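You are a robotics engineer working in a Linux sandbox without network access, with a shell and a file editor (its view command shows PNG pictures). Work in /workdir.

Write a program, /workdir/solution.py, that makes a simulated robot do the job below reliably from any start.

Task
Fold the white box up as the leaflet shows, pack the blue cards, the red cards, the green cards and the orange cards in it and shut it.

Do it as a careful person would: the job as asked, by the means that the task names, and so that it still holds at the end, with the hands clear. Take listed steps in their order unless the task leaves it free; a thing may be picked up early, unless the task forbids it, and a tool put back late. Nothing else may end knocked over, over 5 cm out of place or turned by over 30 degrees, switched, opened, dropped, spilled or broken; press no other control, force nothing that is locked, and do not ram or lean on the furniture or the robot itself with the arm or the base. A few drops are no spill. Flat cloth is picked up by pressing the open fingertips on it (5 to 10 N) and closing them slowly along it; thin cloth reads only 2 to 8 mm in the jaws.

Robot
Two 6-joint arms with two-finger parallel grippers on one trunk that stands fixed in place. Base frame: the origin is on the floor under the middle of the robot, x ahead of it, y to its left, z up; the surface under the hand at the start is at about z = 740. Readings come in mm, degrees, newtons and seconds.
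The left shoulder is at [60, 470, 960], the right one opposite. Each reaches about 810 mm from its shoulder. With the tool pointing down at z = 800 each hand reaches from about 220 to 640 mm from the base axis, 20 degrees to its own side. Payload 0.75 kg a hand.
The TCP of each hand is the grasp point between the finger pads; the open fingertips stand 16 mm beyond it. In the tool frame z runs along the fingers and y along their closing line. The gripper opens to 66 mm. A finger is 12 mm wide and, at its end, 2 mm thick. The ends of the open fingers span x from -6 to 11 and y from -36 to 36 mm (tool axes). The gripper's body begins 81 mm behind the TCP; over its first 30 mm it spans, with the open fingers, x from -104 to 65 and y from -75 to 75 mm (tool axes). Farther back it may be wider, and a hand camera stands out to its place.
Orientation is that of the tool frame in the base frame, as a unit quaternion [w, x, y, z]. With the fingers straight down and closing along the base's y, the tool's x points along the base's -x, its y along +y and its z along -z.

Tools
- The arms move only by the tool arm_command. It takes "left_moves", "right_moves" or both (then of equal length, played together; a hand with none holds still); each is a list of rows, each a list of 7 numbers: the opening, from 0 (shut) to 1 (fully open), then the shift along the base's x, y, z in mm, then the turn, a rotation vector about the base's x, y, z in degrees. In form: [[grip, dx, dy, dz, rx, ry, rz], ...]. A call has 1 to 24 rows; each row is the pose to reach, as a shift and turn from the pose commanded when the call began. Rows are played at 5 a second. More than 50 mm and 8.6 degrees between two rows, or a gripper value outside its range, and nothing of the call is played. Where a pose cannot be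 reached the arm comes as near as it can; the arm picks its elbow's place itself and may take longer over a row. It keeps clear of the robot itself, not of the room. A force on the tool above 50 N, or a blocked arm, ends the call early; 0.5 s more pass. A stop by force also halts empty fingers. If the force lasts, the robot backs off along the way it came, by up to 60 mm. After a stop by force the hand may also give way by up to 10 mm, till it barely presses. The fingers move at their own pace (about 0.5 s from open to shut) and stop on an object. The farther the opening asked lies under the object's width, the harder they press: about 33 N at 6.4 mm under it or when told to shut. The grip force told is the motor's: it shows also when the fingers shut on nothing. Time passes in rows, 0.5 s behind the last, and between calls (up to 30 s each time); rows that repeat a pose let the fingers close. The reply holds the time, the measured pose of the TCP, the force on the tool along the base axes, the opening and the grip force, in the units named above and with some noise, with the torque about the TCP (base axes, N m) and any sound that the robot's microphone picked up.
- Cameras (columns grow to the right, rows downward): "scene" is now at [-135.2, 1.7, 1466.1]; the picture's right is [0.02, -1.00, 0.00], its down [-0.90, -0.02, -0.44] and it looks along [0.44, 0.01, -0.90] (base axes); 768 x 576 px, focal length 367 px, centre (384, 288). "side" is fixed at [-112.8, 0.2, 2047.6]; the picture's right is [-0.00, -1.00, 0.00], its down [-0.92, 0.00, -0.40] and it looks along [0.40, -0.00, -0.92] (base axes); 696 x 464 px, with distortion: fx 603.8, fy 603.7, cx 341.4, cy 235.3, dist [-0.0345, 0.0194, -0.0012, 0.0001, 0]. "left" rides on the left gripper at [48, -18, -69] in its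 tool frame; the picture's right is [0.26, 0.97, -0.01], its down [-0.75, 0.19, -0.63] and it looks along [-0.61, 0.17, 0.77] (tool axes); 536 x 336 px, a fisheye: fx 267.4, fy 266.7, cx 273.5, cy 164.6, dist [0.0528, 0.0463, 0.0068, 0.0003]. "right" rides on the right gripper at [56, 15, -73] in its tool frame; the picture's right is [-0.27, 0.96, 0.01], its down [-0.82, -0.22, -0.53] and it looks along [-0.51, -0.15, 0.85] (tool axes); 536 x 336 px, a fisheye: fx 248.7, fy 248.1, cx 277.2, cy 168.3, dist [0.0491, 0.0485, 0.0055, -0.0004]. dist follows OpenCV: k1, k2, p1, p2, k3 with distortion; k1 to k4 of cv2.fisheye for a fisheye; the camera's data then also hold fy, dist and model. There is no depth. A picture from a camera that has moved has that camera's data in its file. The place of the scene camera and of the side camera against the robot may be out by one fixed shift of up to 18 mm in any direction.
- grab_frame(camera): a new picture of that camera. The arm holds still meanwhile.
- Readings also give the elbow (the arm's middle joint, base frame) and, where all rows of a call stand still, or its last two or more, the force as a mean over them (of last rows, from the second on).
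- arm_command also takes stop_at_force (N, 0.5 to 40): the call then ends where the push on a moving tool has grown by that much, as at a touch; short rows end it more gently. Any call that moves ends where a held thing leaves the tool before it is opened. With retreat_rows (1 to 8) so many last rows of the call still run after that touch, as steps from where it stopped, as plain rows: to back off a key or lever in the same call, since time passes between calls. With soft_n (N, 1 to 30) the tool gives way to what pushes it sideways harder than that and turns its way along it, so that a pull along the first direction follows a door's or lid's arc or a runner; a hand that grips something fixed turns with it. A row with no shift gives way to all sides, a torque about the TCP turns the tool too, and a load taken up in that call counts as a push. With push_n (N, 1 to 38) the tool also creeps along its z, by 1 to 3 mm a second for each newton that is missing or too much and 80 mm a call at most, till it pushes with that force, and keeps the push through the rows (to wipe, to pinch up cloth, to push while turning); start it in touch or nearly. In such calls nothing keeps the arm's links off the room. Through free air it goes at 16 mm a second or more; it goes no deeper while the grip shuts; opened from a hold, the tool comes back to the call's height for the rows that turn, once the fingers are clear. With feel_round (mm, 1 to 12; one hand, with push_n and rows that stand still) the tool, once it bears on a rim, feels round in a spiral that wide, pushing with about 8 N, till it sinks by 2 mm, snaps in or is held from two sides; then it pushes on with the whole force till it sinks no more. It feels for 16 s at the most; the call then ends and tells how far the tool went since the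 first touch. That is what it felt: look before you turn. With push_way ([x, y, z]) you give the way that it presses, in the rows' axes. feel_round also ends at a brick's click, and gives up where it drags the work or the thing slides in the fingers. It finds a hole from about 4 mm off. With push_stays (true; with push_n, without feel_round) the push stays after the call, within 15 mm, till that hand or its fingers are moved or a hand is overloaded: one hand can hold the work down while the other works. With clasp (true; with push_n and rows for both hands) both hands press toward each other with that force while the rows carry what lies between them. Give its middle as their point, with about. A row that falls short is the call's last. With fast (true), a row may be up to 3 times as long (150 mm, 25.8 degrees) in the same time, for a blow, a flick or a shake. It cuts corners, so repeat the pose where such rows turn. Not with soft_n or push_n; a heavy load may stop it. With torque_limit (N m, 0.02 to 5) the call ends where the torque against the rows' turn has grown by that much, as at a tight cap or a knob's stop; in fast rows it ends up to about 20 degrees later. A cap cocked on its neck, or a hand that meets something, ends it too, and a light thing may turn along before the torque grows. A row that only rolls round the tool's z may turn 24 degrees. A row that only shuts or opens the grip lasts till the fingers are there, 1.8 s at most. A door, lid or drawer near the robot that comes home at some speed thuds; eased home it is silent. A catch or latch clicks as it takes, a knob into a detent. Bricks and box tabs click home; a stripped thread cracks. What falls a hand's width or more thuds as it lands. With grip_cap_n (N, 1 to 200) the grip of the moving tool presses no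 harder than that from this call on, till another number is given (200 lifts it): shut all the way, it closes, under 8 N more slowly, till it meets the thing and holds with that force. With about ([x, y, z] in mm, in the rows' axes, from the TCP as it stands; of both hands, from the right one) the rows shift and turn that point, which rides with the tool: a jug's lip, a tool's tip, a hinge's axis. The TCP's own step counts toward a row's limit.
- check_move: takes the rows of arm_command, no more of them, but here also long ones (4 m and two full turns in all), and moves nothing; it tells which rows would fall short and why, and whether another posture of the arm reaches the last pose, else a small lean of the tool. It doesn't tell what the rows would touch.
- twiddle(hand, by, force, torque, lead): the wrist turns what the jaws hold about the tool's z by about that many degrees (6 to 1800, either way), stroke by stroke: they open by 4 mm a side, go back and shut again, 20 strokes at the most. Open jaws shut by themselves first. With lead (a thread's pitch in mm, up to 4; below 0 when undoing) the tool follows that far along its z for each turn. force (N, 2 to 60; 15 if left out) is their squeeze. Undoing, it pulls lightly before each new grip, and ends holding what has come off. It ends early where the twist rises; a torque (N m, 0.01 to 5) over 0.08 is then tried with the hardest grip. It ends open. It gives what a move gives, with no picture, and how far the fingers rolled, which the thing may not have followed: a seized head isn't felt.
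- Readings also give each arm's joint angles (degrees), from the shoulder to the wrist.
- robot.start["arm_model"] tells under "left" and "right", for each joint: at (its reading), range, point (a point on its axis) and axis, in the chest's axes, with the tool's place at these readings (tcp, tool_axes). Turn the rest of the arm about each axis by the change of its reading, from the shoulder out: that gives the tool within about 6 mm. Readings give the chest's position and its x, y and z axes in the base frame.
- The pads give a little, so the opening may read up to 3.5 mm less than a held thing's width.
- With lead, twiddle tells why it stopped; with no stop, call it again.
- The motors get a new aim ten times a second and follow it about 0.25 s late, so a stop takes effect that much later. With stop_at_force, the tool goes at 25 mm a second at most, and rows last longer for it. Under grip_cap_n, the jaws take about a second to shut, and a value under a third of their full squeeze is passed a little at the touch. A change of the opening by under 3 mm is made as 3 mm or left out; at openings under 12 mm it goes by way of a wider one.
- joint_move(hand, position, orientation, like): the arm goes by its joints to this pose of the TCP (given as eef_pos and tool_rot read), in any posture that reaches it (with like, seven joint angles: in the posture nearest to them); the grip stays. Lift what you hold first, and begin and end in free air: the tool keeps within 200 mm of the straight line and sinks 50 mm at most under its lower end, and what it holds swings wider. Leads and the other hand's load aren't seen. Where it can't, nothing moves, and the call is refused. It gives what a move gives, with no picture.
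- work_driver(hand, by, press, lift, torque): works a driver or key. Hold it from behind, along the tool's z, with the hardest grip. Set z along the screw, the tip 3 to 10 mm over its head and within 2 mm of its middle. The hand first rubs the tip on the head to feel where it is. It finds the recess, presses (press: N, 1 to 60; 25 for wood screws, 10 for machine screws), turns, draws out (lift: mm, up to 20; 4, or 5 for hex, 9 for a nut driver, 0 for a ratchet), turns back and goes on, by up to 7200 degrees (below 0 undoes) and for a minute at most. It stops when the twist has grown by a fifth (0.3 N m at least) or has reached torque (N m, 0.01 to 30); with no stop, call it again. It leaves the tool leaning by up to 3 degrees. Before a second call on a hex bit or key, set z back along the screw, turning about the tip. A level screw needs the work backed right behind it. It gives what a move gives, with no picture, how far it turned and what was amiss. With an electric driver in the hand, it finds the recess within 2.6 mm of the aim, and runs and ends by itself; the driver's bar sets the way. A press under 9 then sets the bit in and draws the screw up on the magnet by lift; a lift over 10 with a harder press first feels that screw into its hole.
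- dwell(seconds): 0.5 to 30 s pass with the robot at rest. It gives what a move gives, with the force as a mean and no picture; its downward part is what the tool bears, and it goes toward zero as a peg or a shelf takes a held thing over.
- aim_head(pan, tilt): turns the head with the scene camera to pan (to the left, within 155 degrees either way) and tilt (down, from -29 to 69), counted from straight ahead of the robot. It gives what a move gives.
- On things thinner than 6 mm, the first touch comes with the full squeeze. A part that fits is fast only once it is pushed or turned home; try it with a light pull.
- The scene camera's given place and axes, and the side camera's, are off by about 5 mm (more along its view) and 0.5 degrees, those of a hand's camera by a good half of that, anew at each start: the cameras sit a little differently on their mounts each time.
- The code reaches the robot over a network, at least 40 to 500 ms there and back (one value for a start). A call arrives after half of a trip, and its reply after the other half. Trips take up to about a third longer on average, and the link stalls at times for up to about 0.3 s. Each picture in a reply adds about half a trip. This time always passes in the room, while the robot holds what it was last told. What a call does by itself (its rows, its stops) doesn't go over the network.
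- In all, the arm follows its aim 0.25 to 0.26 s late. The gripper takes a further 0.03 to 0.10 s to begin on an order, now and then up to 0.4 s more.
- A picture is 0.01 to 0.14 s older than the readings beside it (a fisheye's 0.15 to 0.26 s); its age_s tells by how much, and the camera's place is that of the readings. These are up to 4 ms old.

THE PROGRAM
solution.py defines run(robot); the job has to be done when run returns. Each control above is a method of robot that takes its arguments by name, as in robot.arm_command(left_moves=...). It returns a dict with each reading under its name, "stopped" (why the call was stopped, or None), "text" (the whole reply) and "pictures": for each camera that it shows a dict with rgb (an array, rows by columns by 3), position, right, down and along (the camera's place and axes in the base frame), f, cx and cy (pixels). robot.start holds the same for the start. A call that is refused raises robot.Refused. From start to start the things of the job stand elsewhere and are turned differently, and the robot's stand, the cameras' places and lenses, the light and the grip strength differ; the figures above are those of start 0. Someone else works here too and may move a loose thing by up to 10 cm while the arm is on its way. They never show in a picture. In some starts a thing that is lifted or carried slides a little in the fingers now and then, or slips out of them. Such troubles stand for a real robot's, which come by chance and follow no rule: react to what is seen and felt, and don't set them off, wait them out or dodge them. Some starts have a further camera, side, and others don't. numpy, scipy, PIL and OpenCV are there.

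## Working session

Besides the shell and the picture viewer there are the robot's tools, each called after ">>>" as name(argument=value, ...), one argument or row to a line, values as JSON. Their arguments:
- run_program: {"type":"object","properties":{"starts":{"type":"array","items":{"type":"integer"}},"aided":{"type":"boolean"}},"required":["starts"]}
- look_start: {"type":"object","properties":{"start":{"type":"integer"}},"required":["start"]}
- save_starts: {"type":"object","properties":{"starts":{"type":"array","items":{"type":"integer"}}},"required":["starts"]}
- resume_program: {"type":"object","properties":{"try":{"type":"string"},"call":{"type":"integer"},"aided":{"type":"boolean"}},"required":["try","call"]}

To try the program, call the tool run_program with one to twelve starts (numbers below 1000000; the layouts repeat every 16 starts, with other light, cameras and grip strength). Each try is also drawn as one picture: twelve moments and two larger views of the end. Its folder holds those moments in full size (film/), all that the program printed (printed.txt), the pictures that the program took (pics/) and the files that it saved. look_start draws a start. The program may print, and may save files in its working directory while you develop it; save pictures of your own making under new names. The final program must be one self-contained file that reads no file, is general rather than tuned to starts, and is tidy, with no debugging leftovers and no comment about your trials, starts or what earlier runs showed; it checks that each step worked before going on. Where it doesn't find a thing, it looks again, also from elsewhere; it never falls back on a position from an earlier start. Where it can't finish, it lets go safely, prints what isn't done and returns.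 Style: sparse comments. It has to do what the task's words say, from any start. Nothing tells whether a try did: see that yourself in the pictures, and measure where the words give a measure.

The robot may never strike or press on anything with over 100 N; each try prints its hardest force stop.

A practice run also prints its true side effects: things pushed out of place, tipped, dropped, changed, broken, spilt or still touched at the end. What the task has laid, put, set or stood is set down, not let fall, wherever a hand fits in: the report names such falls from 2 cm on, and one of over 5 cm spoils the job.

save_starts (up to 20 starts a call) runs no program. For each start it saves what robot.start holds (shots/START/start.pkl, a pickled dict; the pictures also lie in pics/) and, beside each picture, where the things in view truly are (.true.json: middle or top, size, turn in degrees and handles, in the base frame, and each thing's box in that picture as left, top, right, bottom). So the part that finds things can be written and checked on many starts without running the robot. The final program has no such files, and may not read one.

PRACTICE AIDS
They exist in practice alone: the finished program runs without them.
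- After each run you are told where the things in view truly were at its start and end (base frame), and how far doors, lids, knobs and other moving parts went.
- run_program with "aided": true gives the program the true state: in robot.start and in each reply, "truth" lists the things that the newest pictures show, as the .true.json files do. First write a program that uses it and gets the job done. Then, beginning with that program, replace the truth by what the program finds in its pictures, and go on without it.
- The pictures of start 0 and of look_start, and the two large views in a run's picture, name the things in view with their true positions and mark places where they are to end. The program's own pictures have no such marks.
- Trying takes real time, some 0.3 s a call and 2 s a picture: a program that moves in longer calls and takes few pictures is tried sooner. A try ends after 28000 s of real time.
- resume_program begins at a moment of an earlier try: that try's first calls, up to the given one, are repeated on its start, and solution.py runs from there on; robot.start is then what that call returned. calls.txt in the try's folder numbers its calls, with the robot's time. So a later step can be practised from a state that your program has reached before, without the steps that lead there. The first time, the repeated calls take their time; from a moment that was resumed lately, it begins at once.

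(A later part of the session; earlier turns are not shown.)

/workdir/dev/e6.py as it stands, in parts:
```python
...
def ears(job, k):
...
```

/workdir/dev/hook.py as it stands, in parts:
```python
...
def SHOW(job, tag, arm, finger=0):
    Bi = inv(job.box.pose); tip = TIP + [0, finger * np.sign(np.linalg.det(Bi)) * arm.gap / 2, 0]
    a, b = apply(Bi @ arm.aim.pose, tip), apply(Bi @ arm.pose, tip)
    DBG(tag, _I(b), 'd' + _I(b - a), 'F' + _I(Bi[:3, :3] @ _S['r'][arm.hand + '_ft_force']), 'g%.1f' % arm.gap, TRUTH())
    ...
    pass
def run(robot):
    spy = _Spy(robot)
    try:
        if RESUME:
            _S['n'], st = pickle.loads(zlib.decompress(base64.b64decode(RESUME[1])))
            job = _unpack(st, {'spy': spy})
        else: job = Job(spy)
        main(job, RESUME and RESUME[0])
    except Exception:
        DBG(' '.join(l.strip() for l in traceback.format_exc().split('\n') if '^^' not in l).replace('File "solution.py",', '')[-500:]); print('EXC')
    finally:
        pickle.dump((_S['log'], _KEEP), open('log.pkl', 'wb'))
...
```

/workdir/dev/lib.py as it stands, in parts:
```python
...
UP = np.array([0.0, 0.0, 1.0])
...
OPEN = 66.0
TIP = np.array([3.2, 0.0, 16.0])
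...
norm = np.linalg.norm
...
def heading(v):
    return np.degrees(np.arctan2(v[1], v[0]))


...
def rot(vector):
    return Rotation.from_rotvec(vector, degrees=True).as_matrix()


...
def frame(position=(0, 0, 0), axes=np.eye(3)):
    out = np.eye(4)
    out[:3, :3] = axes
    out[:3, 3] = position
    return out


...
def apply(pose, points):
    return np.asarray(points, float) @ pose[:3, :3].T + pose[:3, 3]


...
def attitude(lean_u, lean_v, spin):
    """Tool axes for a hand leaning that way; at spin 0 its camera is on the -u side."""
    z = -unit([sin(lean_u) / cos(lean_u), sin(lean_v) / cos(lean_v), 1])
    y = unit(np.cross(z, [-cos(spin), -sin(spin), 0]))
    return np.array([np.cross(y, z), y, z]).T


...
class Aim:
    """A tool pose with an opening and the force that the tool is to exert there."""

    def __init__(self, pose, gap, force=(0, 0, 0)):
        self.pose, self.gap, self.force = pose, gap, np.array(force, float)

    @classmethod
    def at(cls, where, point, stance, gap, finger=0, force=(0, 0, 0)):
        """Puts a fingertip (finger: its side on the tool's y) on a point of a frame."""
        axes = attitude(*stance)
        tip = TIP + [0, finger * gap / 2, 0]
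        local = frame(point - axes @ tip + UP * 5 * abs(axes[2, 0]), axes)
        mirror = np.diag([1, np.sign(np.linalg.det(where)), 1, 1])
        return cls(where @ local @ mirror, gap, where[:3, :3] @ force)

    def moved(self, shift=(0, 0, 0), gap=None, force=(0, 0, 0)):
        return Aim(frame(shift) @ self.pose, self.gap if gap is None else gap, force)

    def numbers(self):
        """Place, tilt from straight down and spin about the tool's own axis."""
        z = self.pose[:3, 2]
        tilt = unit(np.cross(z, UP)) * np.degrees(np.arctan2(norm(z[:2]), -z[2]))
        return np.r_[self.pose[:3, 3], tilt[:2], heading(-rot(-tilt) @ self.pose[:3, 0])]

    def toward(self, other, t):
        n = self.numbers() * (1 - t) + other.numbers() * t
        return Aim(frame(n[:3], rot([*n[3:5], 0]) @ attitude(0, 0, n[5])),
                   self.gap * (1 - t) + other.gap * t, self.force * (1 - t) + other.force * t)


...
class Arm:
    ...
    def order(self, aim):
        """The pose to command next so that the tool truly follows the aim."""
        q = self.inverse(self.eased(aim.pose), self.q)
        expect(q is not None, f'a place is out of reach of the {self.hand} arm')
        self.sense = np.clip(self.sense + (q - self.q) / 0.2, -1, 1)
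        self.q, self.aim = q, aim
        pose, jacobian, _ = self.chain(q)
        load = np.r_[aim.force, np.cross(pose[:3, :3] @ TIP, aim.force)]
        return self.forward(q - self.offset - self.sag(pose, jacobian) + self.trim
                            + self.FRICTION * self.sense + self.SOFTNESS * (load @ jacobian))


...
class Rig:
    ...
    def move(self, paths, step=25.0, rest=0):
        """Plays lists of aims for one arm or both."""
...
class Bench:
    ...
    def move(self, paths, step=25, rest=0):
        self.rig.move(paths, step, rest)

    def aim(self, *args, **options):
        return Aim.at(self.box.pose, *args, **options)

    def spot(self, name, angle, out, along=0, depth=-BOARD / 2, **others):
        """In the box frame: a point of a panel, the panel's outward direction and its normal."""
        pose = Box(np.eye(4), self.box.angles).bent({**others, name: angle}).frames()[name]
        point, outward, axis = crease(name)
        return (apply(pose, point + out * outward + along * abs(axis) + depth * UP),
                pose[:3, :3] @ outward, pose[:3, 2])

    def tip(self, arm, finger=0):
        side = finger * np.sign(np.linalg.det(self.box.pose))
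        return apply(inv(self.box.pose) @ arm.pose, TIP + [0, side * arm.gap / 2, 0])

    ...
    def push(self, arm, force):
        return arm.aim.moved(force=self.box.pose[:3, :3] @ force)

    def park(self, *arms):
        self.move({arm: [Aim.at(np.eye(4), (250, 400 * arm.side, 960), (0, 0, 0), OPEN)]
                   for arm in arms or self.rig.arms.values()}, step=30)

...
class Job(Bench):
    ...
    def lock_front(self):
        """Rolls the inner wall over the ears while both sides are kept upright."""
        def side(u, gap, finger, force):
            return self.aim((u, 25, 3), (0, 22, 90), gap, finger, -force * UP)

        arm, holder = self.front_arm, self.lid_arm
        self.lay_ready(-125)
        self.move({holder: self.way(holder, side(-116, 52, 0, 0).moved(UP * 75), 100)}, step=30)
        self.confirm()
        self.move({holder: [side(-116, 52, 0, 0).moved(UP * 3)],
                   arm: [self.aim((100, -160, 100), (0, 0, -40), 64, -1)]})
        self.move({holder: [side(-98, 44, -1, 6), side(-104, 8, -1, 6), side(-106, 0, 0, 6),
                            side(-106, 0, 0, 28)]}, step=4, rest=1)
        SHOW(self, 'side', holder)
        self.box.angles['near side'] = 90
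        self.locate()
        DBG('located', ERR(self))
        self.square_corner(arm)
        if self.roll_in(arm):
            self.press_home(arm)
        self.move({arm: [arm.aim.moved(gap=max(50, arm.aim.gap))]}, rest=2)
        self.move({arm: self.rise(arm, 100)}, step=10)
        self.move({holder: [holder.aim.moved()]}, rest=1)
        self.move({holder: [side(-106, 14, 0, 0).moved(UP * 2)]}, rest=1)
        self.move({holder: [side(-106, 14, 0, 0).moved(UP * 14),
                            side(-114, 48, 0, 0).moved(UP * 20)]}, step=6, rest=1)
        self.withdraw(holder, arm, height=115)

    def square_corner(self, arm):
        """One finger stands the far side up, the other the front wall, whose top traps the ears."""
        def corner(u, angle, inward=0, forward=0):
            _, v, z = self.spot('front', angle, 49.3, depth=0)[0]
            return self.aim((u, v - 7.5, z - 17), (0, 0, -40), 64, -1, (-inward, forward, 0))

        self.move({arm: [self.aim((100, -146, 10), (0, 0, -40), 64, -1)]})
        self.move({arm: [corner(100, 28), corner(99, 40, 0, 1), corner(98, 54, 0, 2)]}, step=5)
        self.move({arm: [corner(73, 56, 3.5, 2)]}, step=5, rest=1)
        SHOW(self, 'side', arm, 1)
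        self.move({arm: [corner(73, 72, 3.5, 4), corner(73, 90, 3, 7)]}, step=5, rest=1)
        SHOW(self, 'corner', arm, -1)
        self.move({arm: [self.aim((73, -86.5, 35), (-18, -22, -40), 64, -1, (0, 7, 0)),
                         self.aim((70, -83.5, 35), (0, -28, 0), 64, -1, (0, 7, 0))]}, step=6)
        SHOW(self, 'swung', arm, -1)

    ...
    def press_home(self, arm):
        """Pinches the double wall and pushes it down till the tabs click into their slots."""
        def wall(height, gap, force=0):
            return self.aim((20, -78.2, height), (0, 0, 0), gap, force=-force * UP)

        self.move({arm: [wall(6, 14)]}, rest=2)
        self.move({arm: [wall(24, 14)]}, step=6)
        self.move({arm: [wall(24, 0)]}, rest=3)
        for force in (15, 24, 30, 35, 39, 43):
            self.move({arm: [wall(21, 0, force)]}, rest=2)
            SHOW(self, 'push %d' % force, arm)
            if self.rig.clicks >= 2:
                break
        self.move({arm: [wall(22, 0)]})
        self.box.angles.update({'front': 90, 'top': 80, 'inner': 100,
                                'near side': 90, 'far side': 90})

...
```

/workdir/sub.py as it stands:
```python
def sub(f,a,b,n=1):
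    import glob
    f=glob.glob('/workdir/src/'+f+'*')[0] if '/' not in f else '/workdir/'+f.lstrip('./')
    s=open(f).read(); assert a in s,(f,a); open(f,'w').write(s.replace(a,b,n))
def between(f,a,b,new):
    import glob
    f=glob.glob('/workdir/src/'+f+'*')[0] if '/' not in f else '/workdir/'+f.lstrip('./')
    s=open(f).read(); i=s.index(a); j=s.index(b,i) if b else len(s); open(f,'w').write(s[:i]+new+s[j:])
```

```bash
cd /workdir && ./lg
```

```text
## runs/046_start1 02:09
182 packs b(8 -2 -1 -2) s1.6 r(-5 3 1 -2) s1.6 g(0 -3 -3 -2) s1.4 o(-8 3 0 -2) s1.3
197 look [94, 86, 79] err -0.8 0.6 y-1.0 | (423 -120 746 1 0) Lbe=92 Lfe=91 Lside=69 Rbe=92 Rfe=92 Rside=62
202 in (-1 -183 -1) d(-1 1 0) F(-5 -21 14) g66.0 | 
208 pried 5 4 (0 -160 44) d(0 9 2) F(2 -11 4) g65.1 | inner=16 top=42
210 located err -0.1 1.2 y-0.9 top-16| inner=1 top=16
210 off (-1 -193 0) d(0 -3 0) F(0 -1 7) g63.8 | 
211 over (3 -105 7) d(3 -9 1) F(-5 -8 15) g31.2 | inner=14 Lfe=103 Rfe=102 top=157
213 grip (2 -129 31) d(2 1 1) F(7 6 0) g1.8 | inner=2 Lfe=92 Rfe=92 top=88
214 carried (2 -82 71) d(2 -6 0) F(-8 -12 1) g2.0 | (424 -119 748 1 2) back=2 front=62 inner=0 top=66
215 back (0 -103 51) d(0 2 0) F(8 8 -4) g2.0 | (423 -120 746 1 0) back=0 front=34 inner=4 top=89
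224 look [92, 70, 73] err -0.8 1.7 y-1.0 | front=28 top=82
224 == CKPT raising t=461 | 
229 side (-112 23 6) d(-6 -2 1) F(-5 8 27) g1.8 | (419 -125 746 0 0) Lbe=82 Lside=90
230 located err -1.2 1.1 y-0.6 nbe+12| 
233 side (119 -73 30) d(5 -5 5) F(12 -1 0) g62.0 | front=42 Rside=84
234 corner (76 -87 38) d(2 2 4) F(-4 -9 3) g62.3 | (421 -119 746 3 0) front=77 Rside=92
235 swung (71 -77 39) d(1 6 4) F(-5 -5 1) g62.5 | front=82 Rfe=101 Rside=80 top=75
236 backed (60 -48 67) d(15 -7 9) F(13 -2 0) g56.8 | (415 -125 750 0 2) front=65 Lside=92 Rside=83 top=95
237 rolled (59 -44 45) d(21 -2 14) F(5 -3 12) g55.4 | (414 -127 746 -1 0) front=70 inner=22 Lfe=103 Rfe=112 Rside=90 top=88
250 look [35, 41, 68] err -1.7 1.2 y-1.1 nfe+6 nbe+12| (345 -189 746 32 0) back=4 front=42 inner=9 Lfe=87 Lside=69 Rfe=92 Rside=66 top=83
250 AGAIN locking the inner wall
252 packs b(8 -2 -1 -2) s1.6 r(-5 3 1 -2) s1.6 g(0 -2 2 -2) s1.4 o(-8 3 0 -2) s1.3
252 TROUBLE locking the inner wall a place is out of reach of the left arm | back=-0
254 TROUBLE locking the inner wall refused: row 1 steps farther than a row can; nothing moved | 
261 look [24, 41, 71] err -1.9 1.9 y-0.9 nfe+6 nbe+12| 
261 AGAIN locking the inner wall
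261 Traceback (most recent call last):  line 1740, in run main(job, RESUME and RESUME[0])  line 1780, in main job.insist(*s, tries=TRIES)  line 1295, in insist raise Unfinished(what) <run_path>.Unfinished: locking the inner wall 
```

```bash
cd /workdir && ./tr 046_start1 raising 231 246
```

```text
231  R(113 -127 12) g66 F(1 0 3) l(-112 24 6) g2 F(-4 7 27) | (419 -125 746 0 0) front=28 inner=4 Lbe=82 Lfe=91 Lside=90 Rfe=92 Rside=62 top=82
232  R(113 -102 24) g66 F(1 -3 -4) l(-112 24 6) g2 F(-6 8 28) | front=41
233  R(92 -102 30) g62 F(11 -1 0) l(-112 24 6) g2 F(-4 6 29) | front=42 Rside=84
234  R(90 -68 38) g62 F(-4 -9 3) l(-111 24 6) g2 F(-5 7 32) | (421 -119 746 3 0) front=77 Rbe=92 Rside=92
235  R(64 -55 54) g62 F(-5 -5 1) l(-111 25 6) g2 F(-4 5 30) | front=82 Rfe=101 Rside=80 top=75
236  R(53 -78 55) g57 F(13 -2 0) l(-114 24 6) g2 F(-4 5 33) | (415 -125 750 0 2) front=65 inner=6 Lside=92 Rside=83 top=95
237  R(52 -76 40) g55 F(5 -3 12) l(-116 23 5) g2 F(-5 4 31) | (414 -127 746 -1 0) front=70 inner=22 Lfe=103 Rfe=112 Rside=90 top=88
238  R(51 -77 39) g55 F(2 -2 7) l(-116 23 5) g2 F(-4 4 33) | 
239  R(29 -81 82) g56 F(4 1 -21) l(-120 22 6) g7 F(-7 8 35) | (408 -132 774 -3 14) back=3 Lfe=101
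240  r(33 -83 90) g56 F(4 -1 -12) L(-117 13 13) g4 F(-5 5 7) | (411 -140 777 -2 13) front=73 inner=14 Lfe=92 Rside=86
241  r(35 -79 99) g56 F(2 -3 -6) L(-113 17 13) g14 F(-4 7 5) | (415 -136 782 -2 16) back=9 front=70 Lfe=90 Lside=88 Rfe=108
242  r(32 -73 102) g56 F(0 0 -4) L(-119 20 26) g48 F(6 -10 -3) | (412 -129 786 -2 15) back=4 top=90
243  r(32 -73 102) g56 F(0 0 -3) L(-42 234 148) g60 F(6 -6 -1) | Lfe=88 Lwing=4 lid=2
244  r(32 -73 102) g56 F(0 -1 -3) L(-2 334 162) g66 F(6 -5 -1) | front=68
245  R(-7 -211 163) g66 F(7 3 -1) l(-2 334 162) g66 F(6 -5 -1) | (345 -189 746 32 0) front=42 inner=9 Lfe=87 Lside=69 Rfe=92 Rside=66 top=83
```

```bash
cd /workdir && cat > /tmp/ed9.py <<'EOF'
import sys; sys.path.insert(0,'/workdir')
from sub import *
sub('a_','''    """A tool pose with an opening and the force that the tool is to exert there."""

    def __init__(self, pose, gap, force=(0, 0, 0)):
        self.pose, self.gap, self.force = pose, gap, np.array(force, float)
''','''    """A tool pose with an opening, and the force and upright torque that the tips exert there."""

    def __init__(self, pose, gap, force=(0, 0, 0), twist=0):
        self.pose, self.gap, self.force, self.twist = pose, gap, np.array(force, float), twist
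''')
sub('a_','''        n = self.numbers() * (1 - t) + other.numbers() * t
        return Aim(frame(n[:3], rot([*n[3:5], 0]) @ attitude(0, 0, n[5])),
                   self.gap * (1 - t) + other.gap * t, self.force * (1 - t) + other.force * t)
''','''        a, b = (np.r_[aim.numbers(), aim.gap, aim.force, aim.twist] for aim in (self, other))
        n = a + (b - a) * t
        return Aim(frame(n[:3], rot([*n[3:5], 0]) @ attitude(0, 0, n[5])), n[6], n[7:10], n[10])
''')
sub('a_',"np.cross(pose[:3, :3] @ TIP, aim.force)]","np.cross(pose[:3, :3] @ TIP, aim.force) + aim.twist * UP]")
sub('d_','''    def park(self''','''    def work_against(self, holder, arm, aims, step, rest=0):
        """Moves one hand while the holding hand counters its sideways push on the box."""
        def counter(aim):
            force = -aim.force * [1, 1, 0]
            twist = np.cross(apply(aim.pose, TIP) - apply(pose, TIP), force)[2]
            return Aim(pose, holder.aim.gap, force + holder.aim.force * UP, twist)

        pose, rows = holder.aim.pose, arm.rows(aims, step)
        self.move({arm: rows, holder: [*map(counter, rows)]}, rest=rest)

    def park(self''')
sub('e_',"        self.square_corner(arm)\n        if self.roll_in(arm):","        self.square_corner(arm, holder)\n        if self.roll_in(arm, holder):")
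sub('e_',"""        self.move({arm: [arm.aim.moved(gap=max(50, arm.aim.gap))]}, rest=2)
""","""        self.move({arm: [arm.aim.moved(gap=OPEN)], holder: [self.push(holder, -28 * UP)]}, rest=3)
""")
between('e_',"    def square_corner(self, arm):","        self.move({arm: [wall(6, 14)]}",'''    def square_corner(self, arm, holder):
        """One finger stands the far side up, the other the front wall, whose top traps the ears."""
        def corner(u, angle, inward=0, forward=0):
            _, v, z = self.spot('front', angle, 49.3, depth=0)[0]
            return self.aim((u, v - 7.5, z - 19), (0, 0, -40), 64, -1, (-inward, forward, 0))

        self.move({arm: [self.aim((100, -146, 10), (0, 0, -40), 64, -1)]})
        self.work_against(holder, arm, [corner(100, 28), corner(99, 40, 0, 2.5),
                                        corner(98, 52, 0, 3.5), corner(73, 52, 6, 3.5)], 5, 1)
        SHOW(self, 'side', arm, 1)
        self.work_against(holder, arm, [corner(73, 70, 4.5, 8), corner(73, 90, 3, 11)], 5, 1)
        SHOW(self, 'corner', arm, -1)
        self.work_against(holder, arm, [
            corner(73, 90, 0, 9), self.aim((73, -87, 32), (-24, -25, -50), 66, -1, (0, 9, 0)),
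            self.aim((71, -83.5, 32), (0, -38, 0), 66, -1, (0, 9, 0))], 6)
        SHOW(self, 'swung', arm, -1)

    def roll_in(self, arm, holder):
        """One finger backs the front wall while the other turns the inner wall down onto it."""
        def roll(v, z, forward, down):
            span = v + 83.5, max(0, z - 31)
            return self.aim((70, v, z), (0, -heading(span), 0), norm(span), 1, (0, forward, -down))

        self.work_against(holder, arm, [roll(-48, 68, 9, 0), roll(-49.5, 54, 8, 2)], 5, 1)
        SHOW(self, 'backed', arm, 1)
        self.work_against(holder, arm, [roll(-49, 44, 7, 7), roll(-51, 36, 5, 9),
                                        roll(-55, 29, 3, 7)], 4, 1)
        SHOW(self, 'rolled', arm, 1)
        if self.tip(arm, 1)[2] > 42 or arm.gap > 42:
            return False
        self.work_against(holder, arm, [self.aim((70, -84, 6), (0, 0, 0), 34, -1, -4 * UP)], 5)
        self.move({arm: [self.aim((70, -84, 6), (0, 0, 0), gap, -1)
                         for gap in np.repeat((28, 22, 16, 10), 3)]})
        self.move({arm: [self.aim((70, -78.2, 6), (0, 0, 0), 0)]}, step=3, rest=2)
        SHOW(self, 'flat', arm)
        return 5 < arm.gap < 11

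    def press_home(self, arm):
        """Pinches the double wall and pushes it down till the tabs click into their slots."""
        def wall(height, gap, force=0):
            return self.aim((70, -78.2, height), (0, 0, 0), gap, force=-force * UP)

''')
EOF
python3 /tmp/ed9.py; ./build all; ./dry | grep -E 'lock|ok'; MIRROR=-1 EDGE=330 ./dry | grep -E 'lock|ok'; sed -i 's/^def run(robot):$/Aim.twist = 0\ndef run(robot):/' dev/hook.py; UNTIL=locking TRIES=1 ./build all 046_start1:raising
```

```text
dry ok: 310 moves, 835 s
dry ok: 312 moves, 841 s
resume runs/046_start1 call 224
```

>>> resume_program(
  try="046_start1",
  call=224,
  aided=true,
)

```text
start 1: the program ran to its end; ended at 540 s after 40 calls; force stops 0; side effects: none; picture: runs/047_start1/film.png
truly, at the start (base frame, mm): white box middle [463.0, -113.0, 746.0], turned 6.0 degrees; blue cards middle [418.0, 276.0, 753.0], turned -55.0 degrees; white box inside top [463.0, -112.0, 748.0], turned 6.0 degrees; red cards middle [442.0, -388.0, 753.0], turned 84.0 degrees; green cards middle [610.0, 339.0, 753.0], turned -167.0 degrees; orange cards middle [533.0, -365.0, 753.0], turned -89.0 degrees; white box left lid wing middle [320.0, 83.0, 746.0], turned to 0.0 degrees (shut 90.0, open 0.0); white box lid middle [441.0, 93.0, 746.0], turned to 0.0 degrees (shut 90.0, open 0.0); white box lid flap middle [431.0, 189.0, 746.0], turned to 0.0 degrees (shut 90.0, open 0.0); white box left back ear middle [322.0, -22.0, 746.0], turned to 0.0 degrees (shut 90.0, open 0.0); white box back wall middle [452.0, -8.0, 746.0], turned to -0.0 degrees (shut 90.0, open 0.0); white box left front ear middle [344.0, -234.0, 746.0], turned to -0.0 degrees (shut 90.0, open 0.0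); white box right lid wing middle [561.0, 109.0, 746.0], turned to 0.0 degrees (shut 90.0, open 0.0); white box left side middle [333.0, -127.0, 746.0], turned to 0.0 degrees (shut 90.0, open 0.0); white box wall top middle [477.0, -247.0, 746.0], turned to -0.0 degrees (shut 90.0, open 0.0); white box front wall middle [474.0, -219.0, 746.0], turned to -0.0 degrees (shut 90.0, open 0.0)
truly, at the end (base frame, mm): white box middle [422.0, -125.0, 746.0], turned 0.0 degrees; blue cards middle [416.0, 357.0, 753.0], turned 1.0 degrees; white box inside top [422.0, -123.0, 748.0], turned 0.0 degrees; red cards middle [442.0, -388.0, 753.0], turned 84.0 degrees; green cards middle [610.0, 339.0, 753.0], turned -167.0 degrees; orange cards middle [546.0, -366.0, 753.0], turned -180.0 degrees; white box lid flap middle [422.0, 179.0, 746.0], turned to 0.0 degrees (shut 90.0, open 0.0); white box wall top middle [422.0, -203.0, 795.0], turned to 85.4 degrees (shut 90.0, open 0.0); white box front wall middle [422.0, -207.0, 771.0], turned to 89.4 degrees (shut 90.0, open 0.0); white box inner wall middle [422.0, -200.0, 772.0], turned to 93.7 degrees (shut 90.0, open 0.0); white box right front ear middle [500.0, -203.0, 771.0], turned to 89.6 degrees (shut 90.0, open 0.0); white box left front ear middle [345.0, -203.0, 771.0], turned to 89.6 degrees (shut 90.0, open 0.0); white box lid middle [422.0, 82.0, 746.0], turned to -0.0 degrees (shut 90.0, open 0.0); white box right lid wing middle [543.0, 86.0, 746.0], turned to 0.0 degrees (shut 90.0, open 0.0); white box left lid wing middle [301.0, 86.0, 746.0], turned to 0.1 degrees (shut 90.0, open 0.0); white box right side middle [529.0, -125.0, 771.0], turned to 88.9 degrees (shut 90.0, open 0.0)
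truly, parts that move: white box left lid wing turns from 90 (shut) to 0 (open) degrees: 0 at the start, 0 to 0.1 on the way, 0.1 at the end; white box lid turns from 90 (shut) to 0 (open) degrees: 0 at the start, -0.1 to 0 on the way, -0 at the end; white box lid flap turns from 90 (shut) to 0 (open) degrees: 0 at the start, 0 to 0 on the way, 0 at the end; white box left back ear turns from 90 (shut) to 0 (open) degrees: 0 at the start, 0 to 91.8 on the way, 82.6 at the end; white box back wall turns from 90 (shut) to 0 (open) degrees: -0 at the start, -0 to 1.7 on the way, 0 at the end; white box left front ear turns from 90 (shut) to 0 (open) degrees: -0 at the start, -0 to 102.8 on the way, 89.6 at the end; white box right lid wing turns from 90 (shut) to 0 (open) degrees: 0 at the start, 0 to 0 on the way, 0 at the end; white box left side turns from 90 (shut) to 0 (open) degrees: 0 at the start, 0 to 90.2 on the way, 89.7 at the end
```

```bash
cd /workdir && ./lg
```

```text
## runs/047_start1 02:14
229 side (-112 24 6) d(-6 -1 1) F(-3 4 27) g1.8 | (418 -124 746 0 0) front=28 inner=4 Lbe=83 Lfe=91 Lside=90 Rbe=92 Rfe=92 Rside=62 top=82
230 located err -0.4 0.9 y-0.6 nbe+12| 
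232 side (114 -72 24) d(0 -1 3) F(10 -1 -1) g62.3 | front=45 Rside=91
233 corner (76 -80 39) d(2 8 7) F(-2 -12 3) g62.3 | (421 -122 746 2 0) front=91
234 swung (70 -76 37) d(-1 8 5) F(-6 -6 5) g66.0 | Rside=88 top=80
235 backed (65 -40 57) d(-5 9 3) F(1 -4 -2) g41.8 | (421 -119 746 4 0) front=89 Rfe=95
236   !! stopped in row 8 (right hand): the held thing left the tool; the commanded pose is now the []
239 rolled (68 -51 29) d(-2 5 0) F(-4 -2 7) g26.8 | (424 -122 746 1 0) inner=42 Lfe=90 Rfe=91 Rside=90 top=98
241   !! stopped in row 9 (right hand): the held thing left the tool; the commanded pose is now the []
245   !!  ['heard: click, click']
246 flat (69 -76 6) d(-1 2 0) F(1 3 -1) g8.1 | inner=98 Rfe=90 top=82
250 push 15 (68 -77 22) d(-2 1 1) F(-7 -3 16) g8.4 | inner=96 top=85
264 look [88, 83, 70] err 0.1 1.2 y-0.7 inner-37 nbe+12| (422 -125 746 0 0) inner=94
264 == CKPT locking t=539 | 
```

```bash
cd /workdir && python3 - <<'EOF'
from sub import *
sub('d_',"force = -aim.force * [1, 1, 0]","force = -1.3 * aim.force * [1, 1, 0]")
sub('e_',"corner(73, 90, 3, 11)","corner(73, 90, 3, 10)")
sub('e_',"corner(73, 90, 0, 9)","corner(73, 90, 0, 8)")
sub('e_',"66, -1, (0, 9, 0))","66, -1, (0, 8, 0))",2)
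sub('e_',"roll(-48, 68, 9, 0), roll(-49.5, 54, 8, 2)","roll(-48, 68, 8, 0), roll(-49.5, 54, 7.5, 2)")
EOF
./build all; ./dry | tail -n 1; ./smoke 60
```

```text
dry ok: 310 moves, 835 s
packing the red cards: the red cards are out of reach
packing the orange cards: a place is out of reach of the left arm
DONE
 ns+62 flap+48 nbe+68| 
468 AGAIN shutting the lid
469 DONE
```

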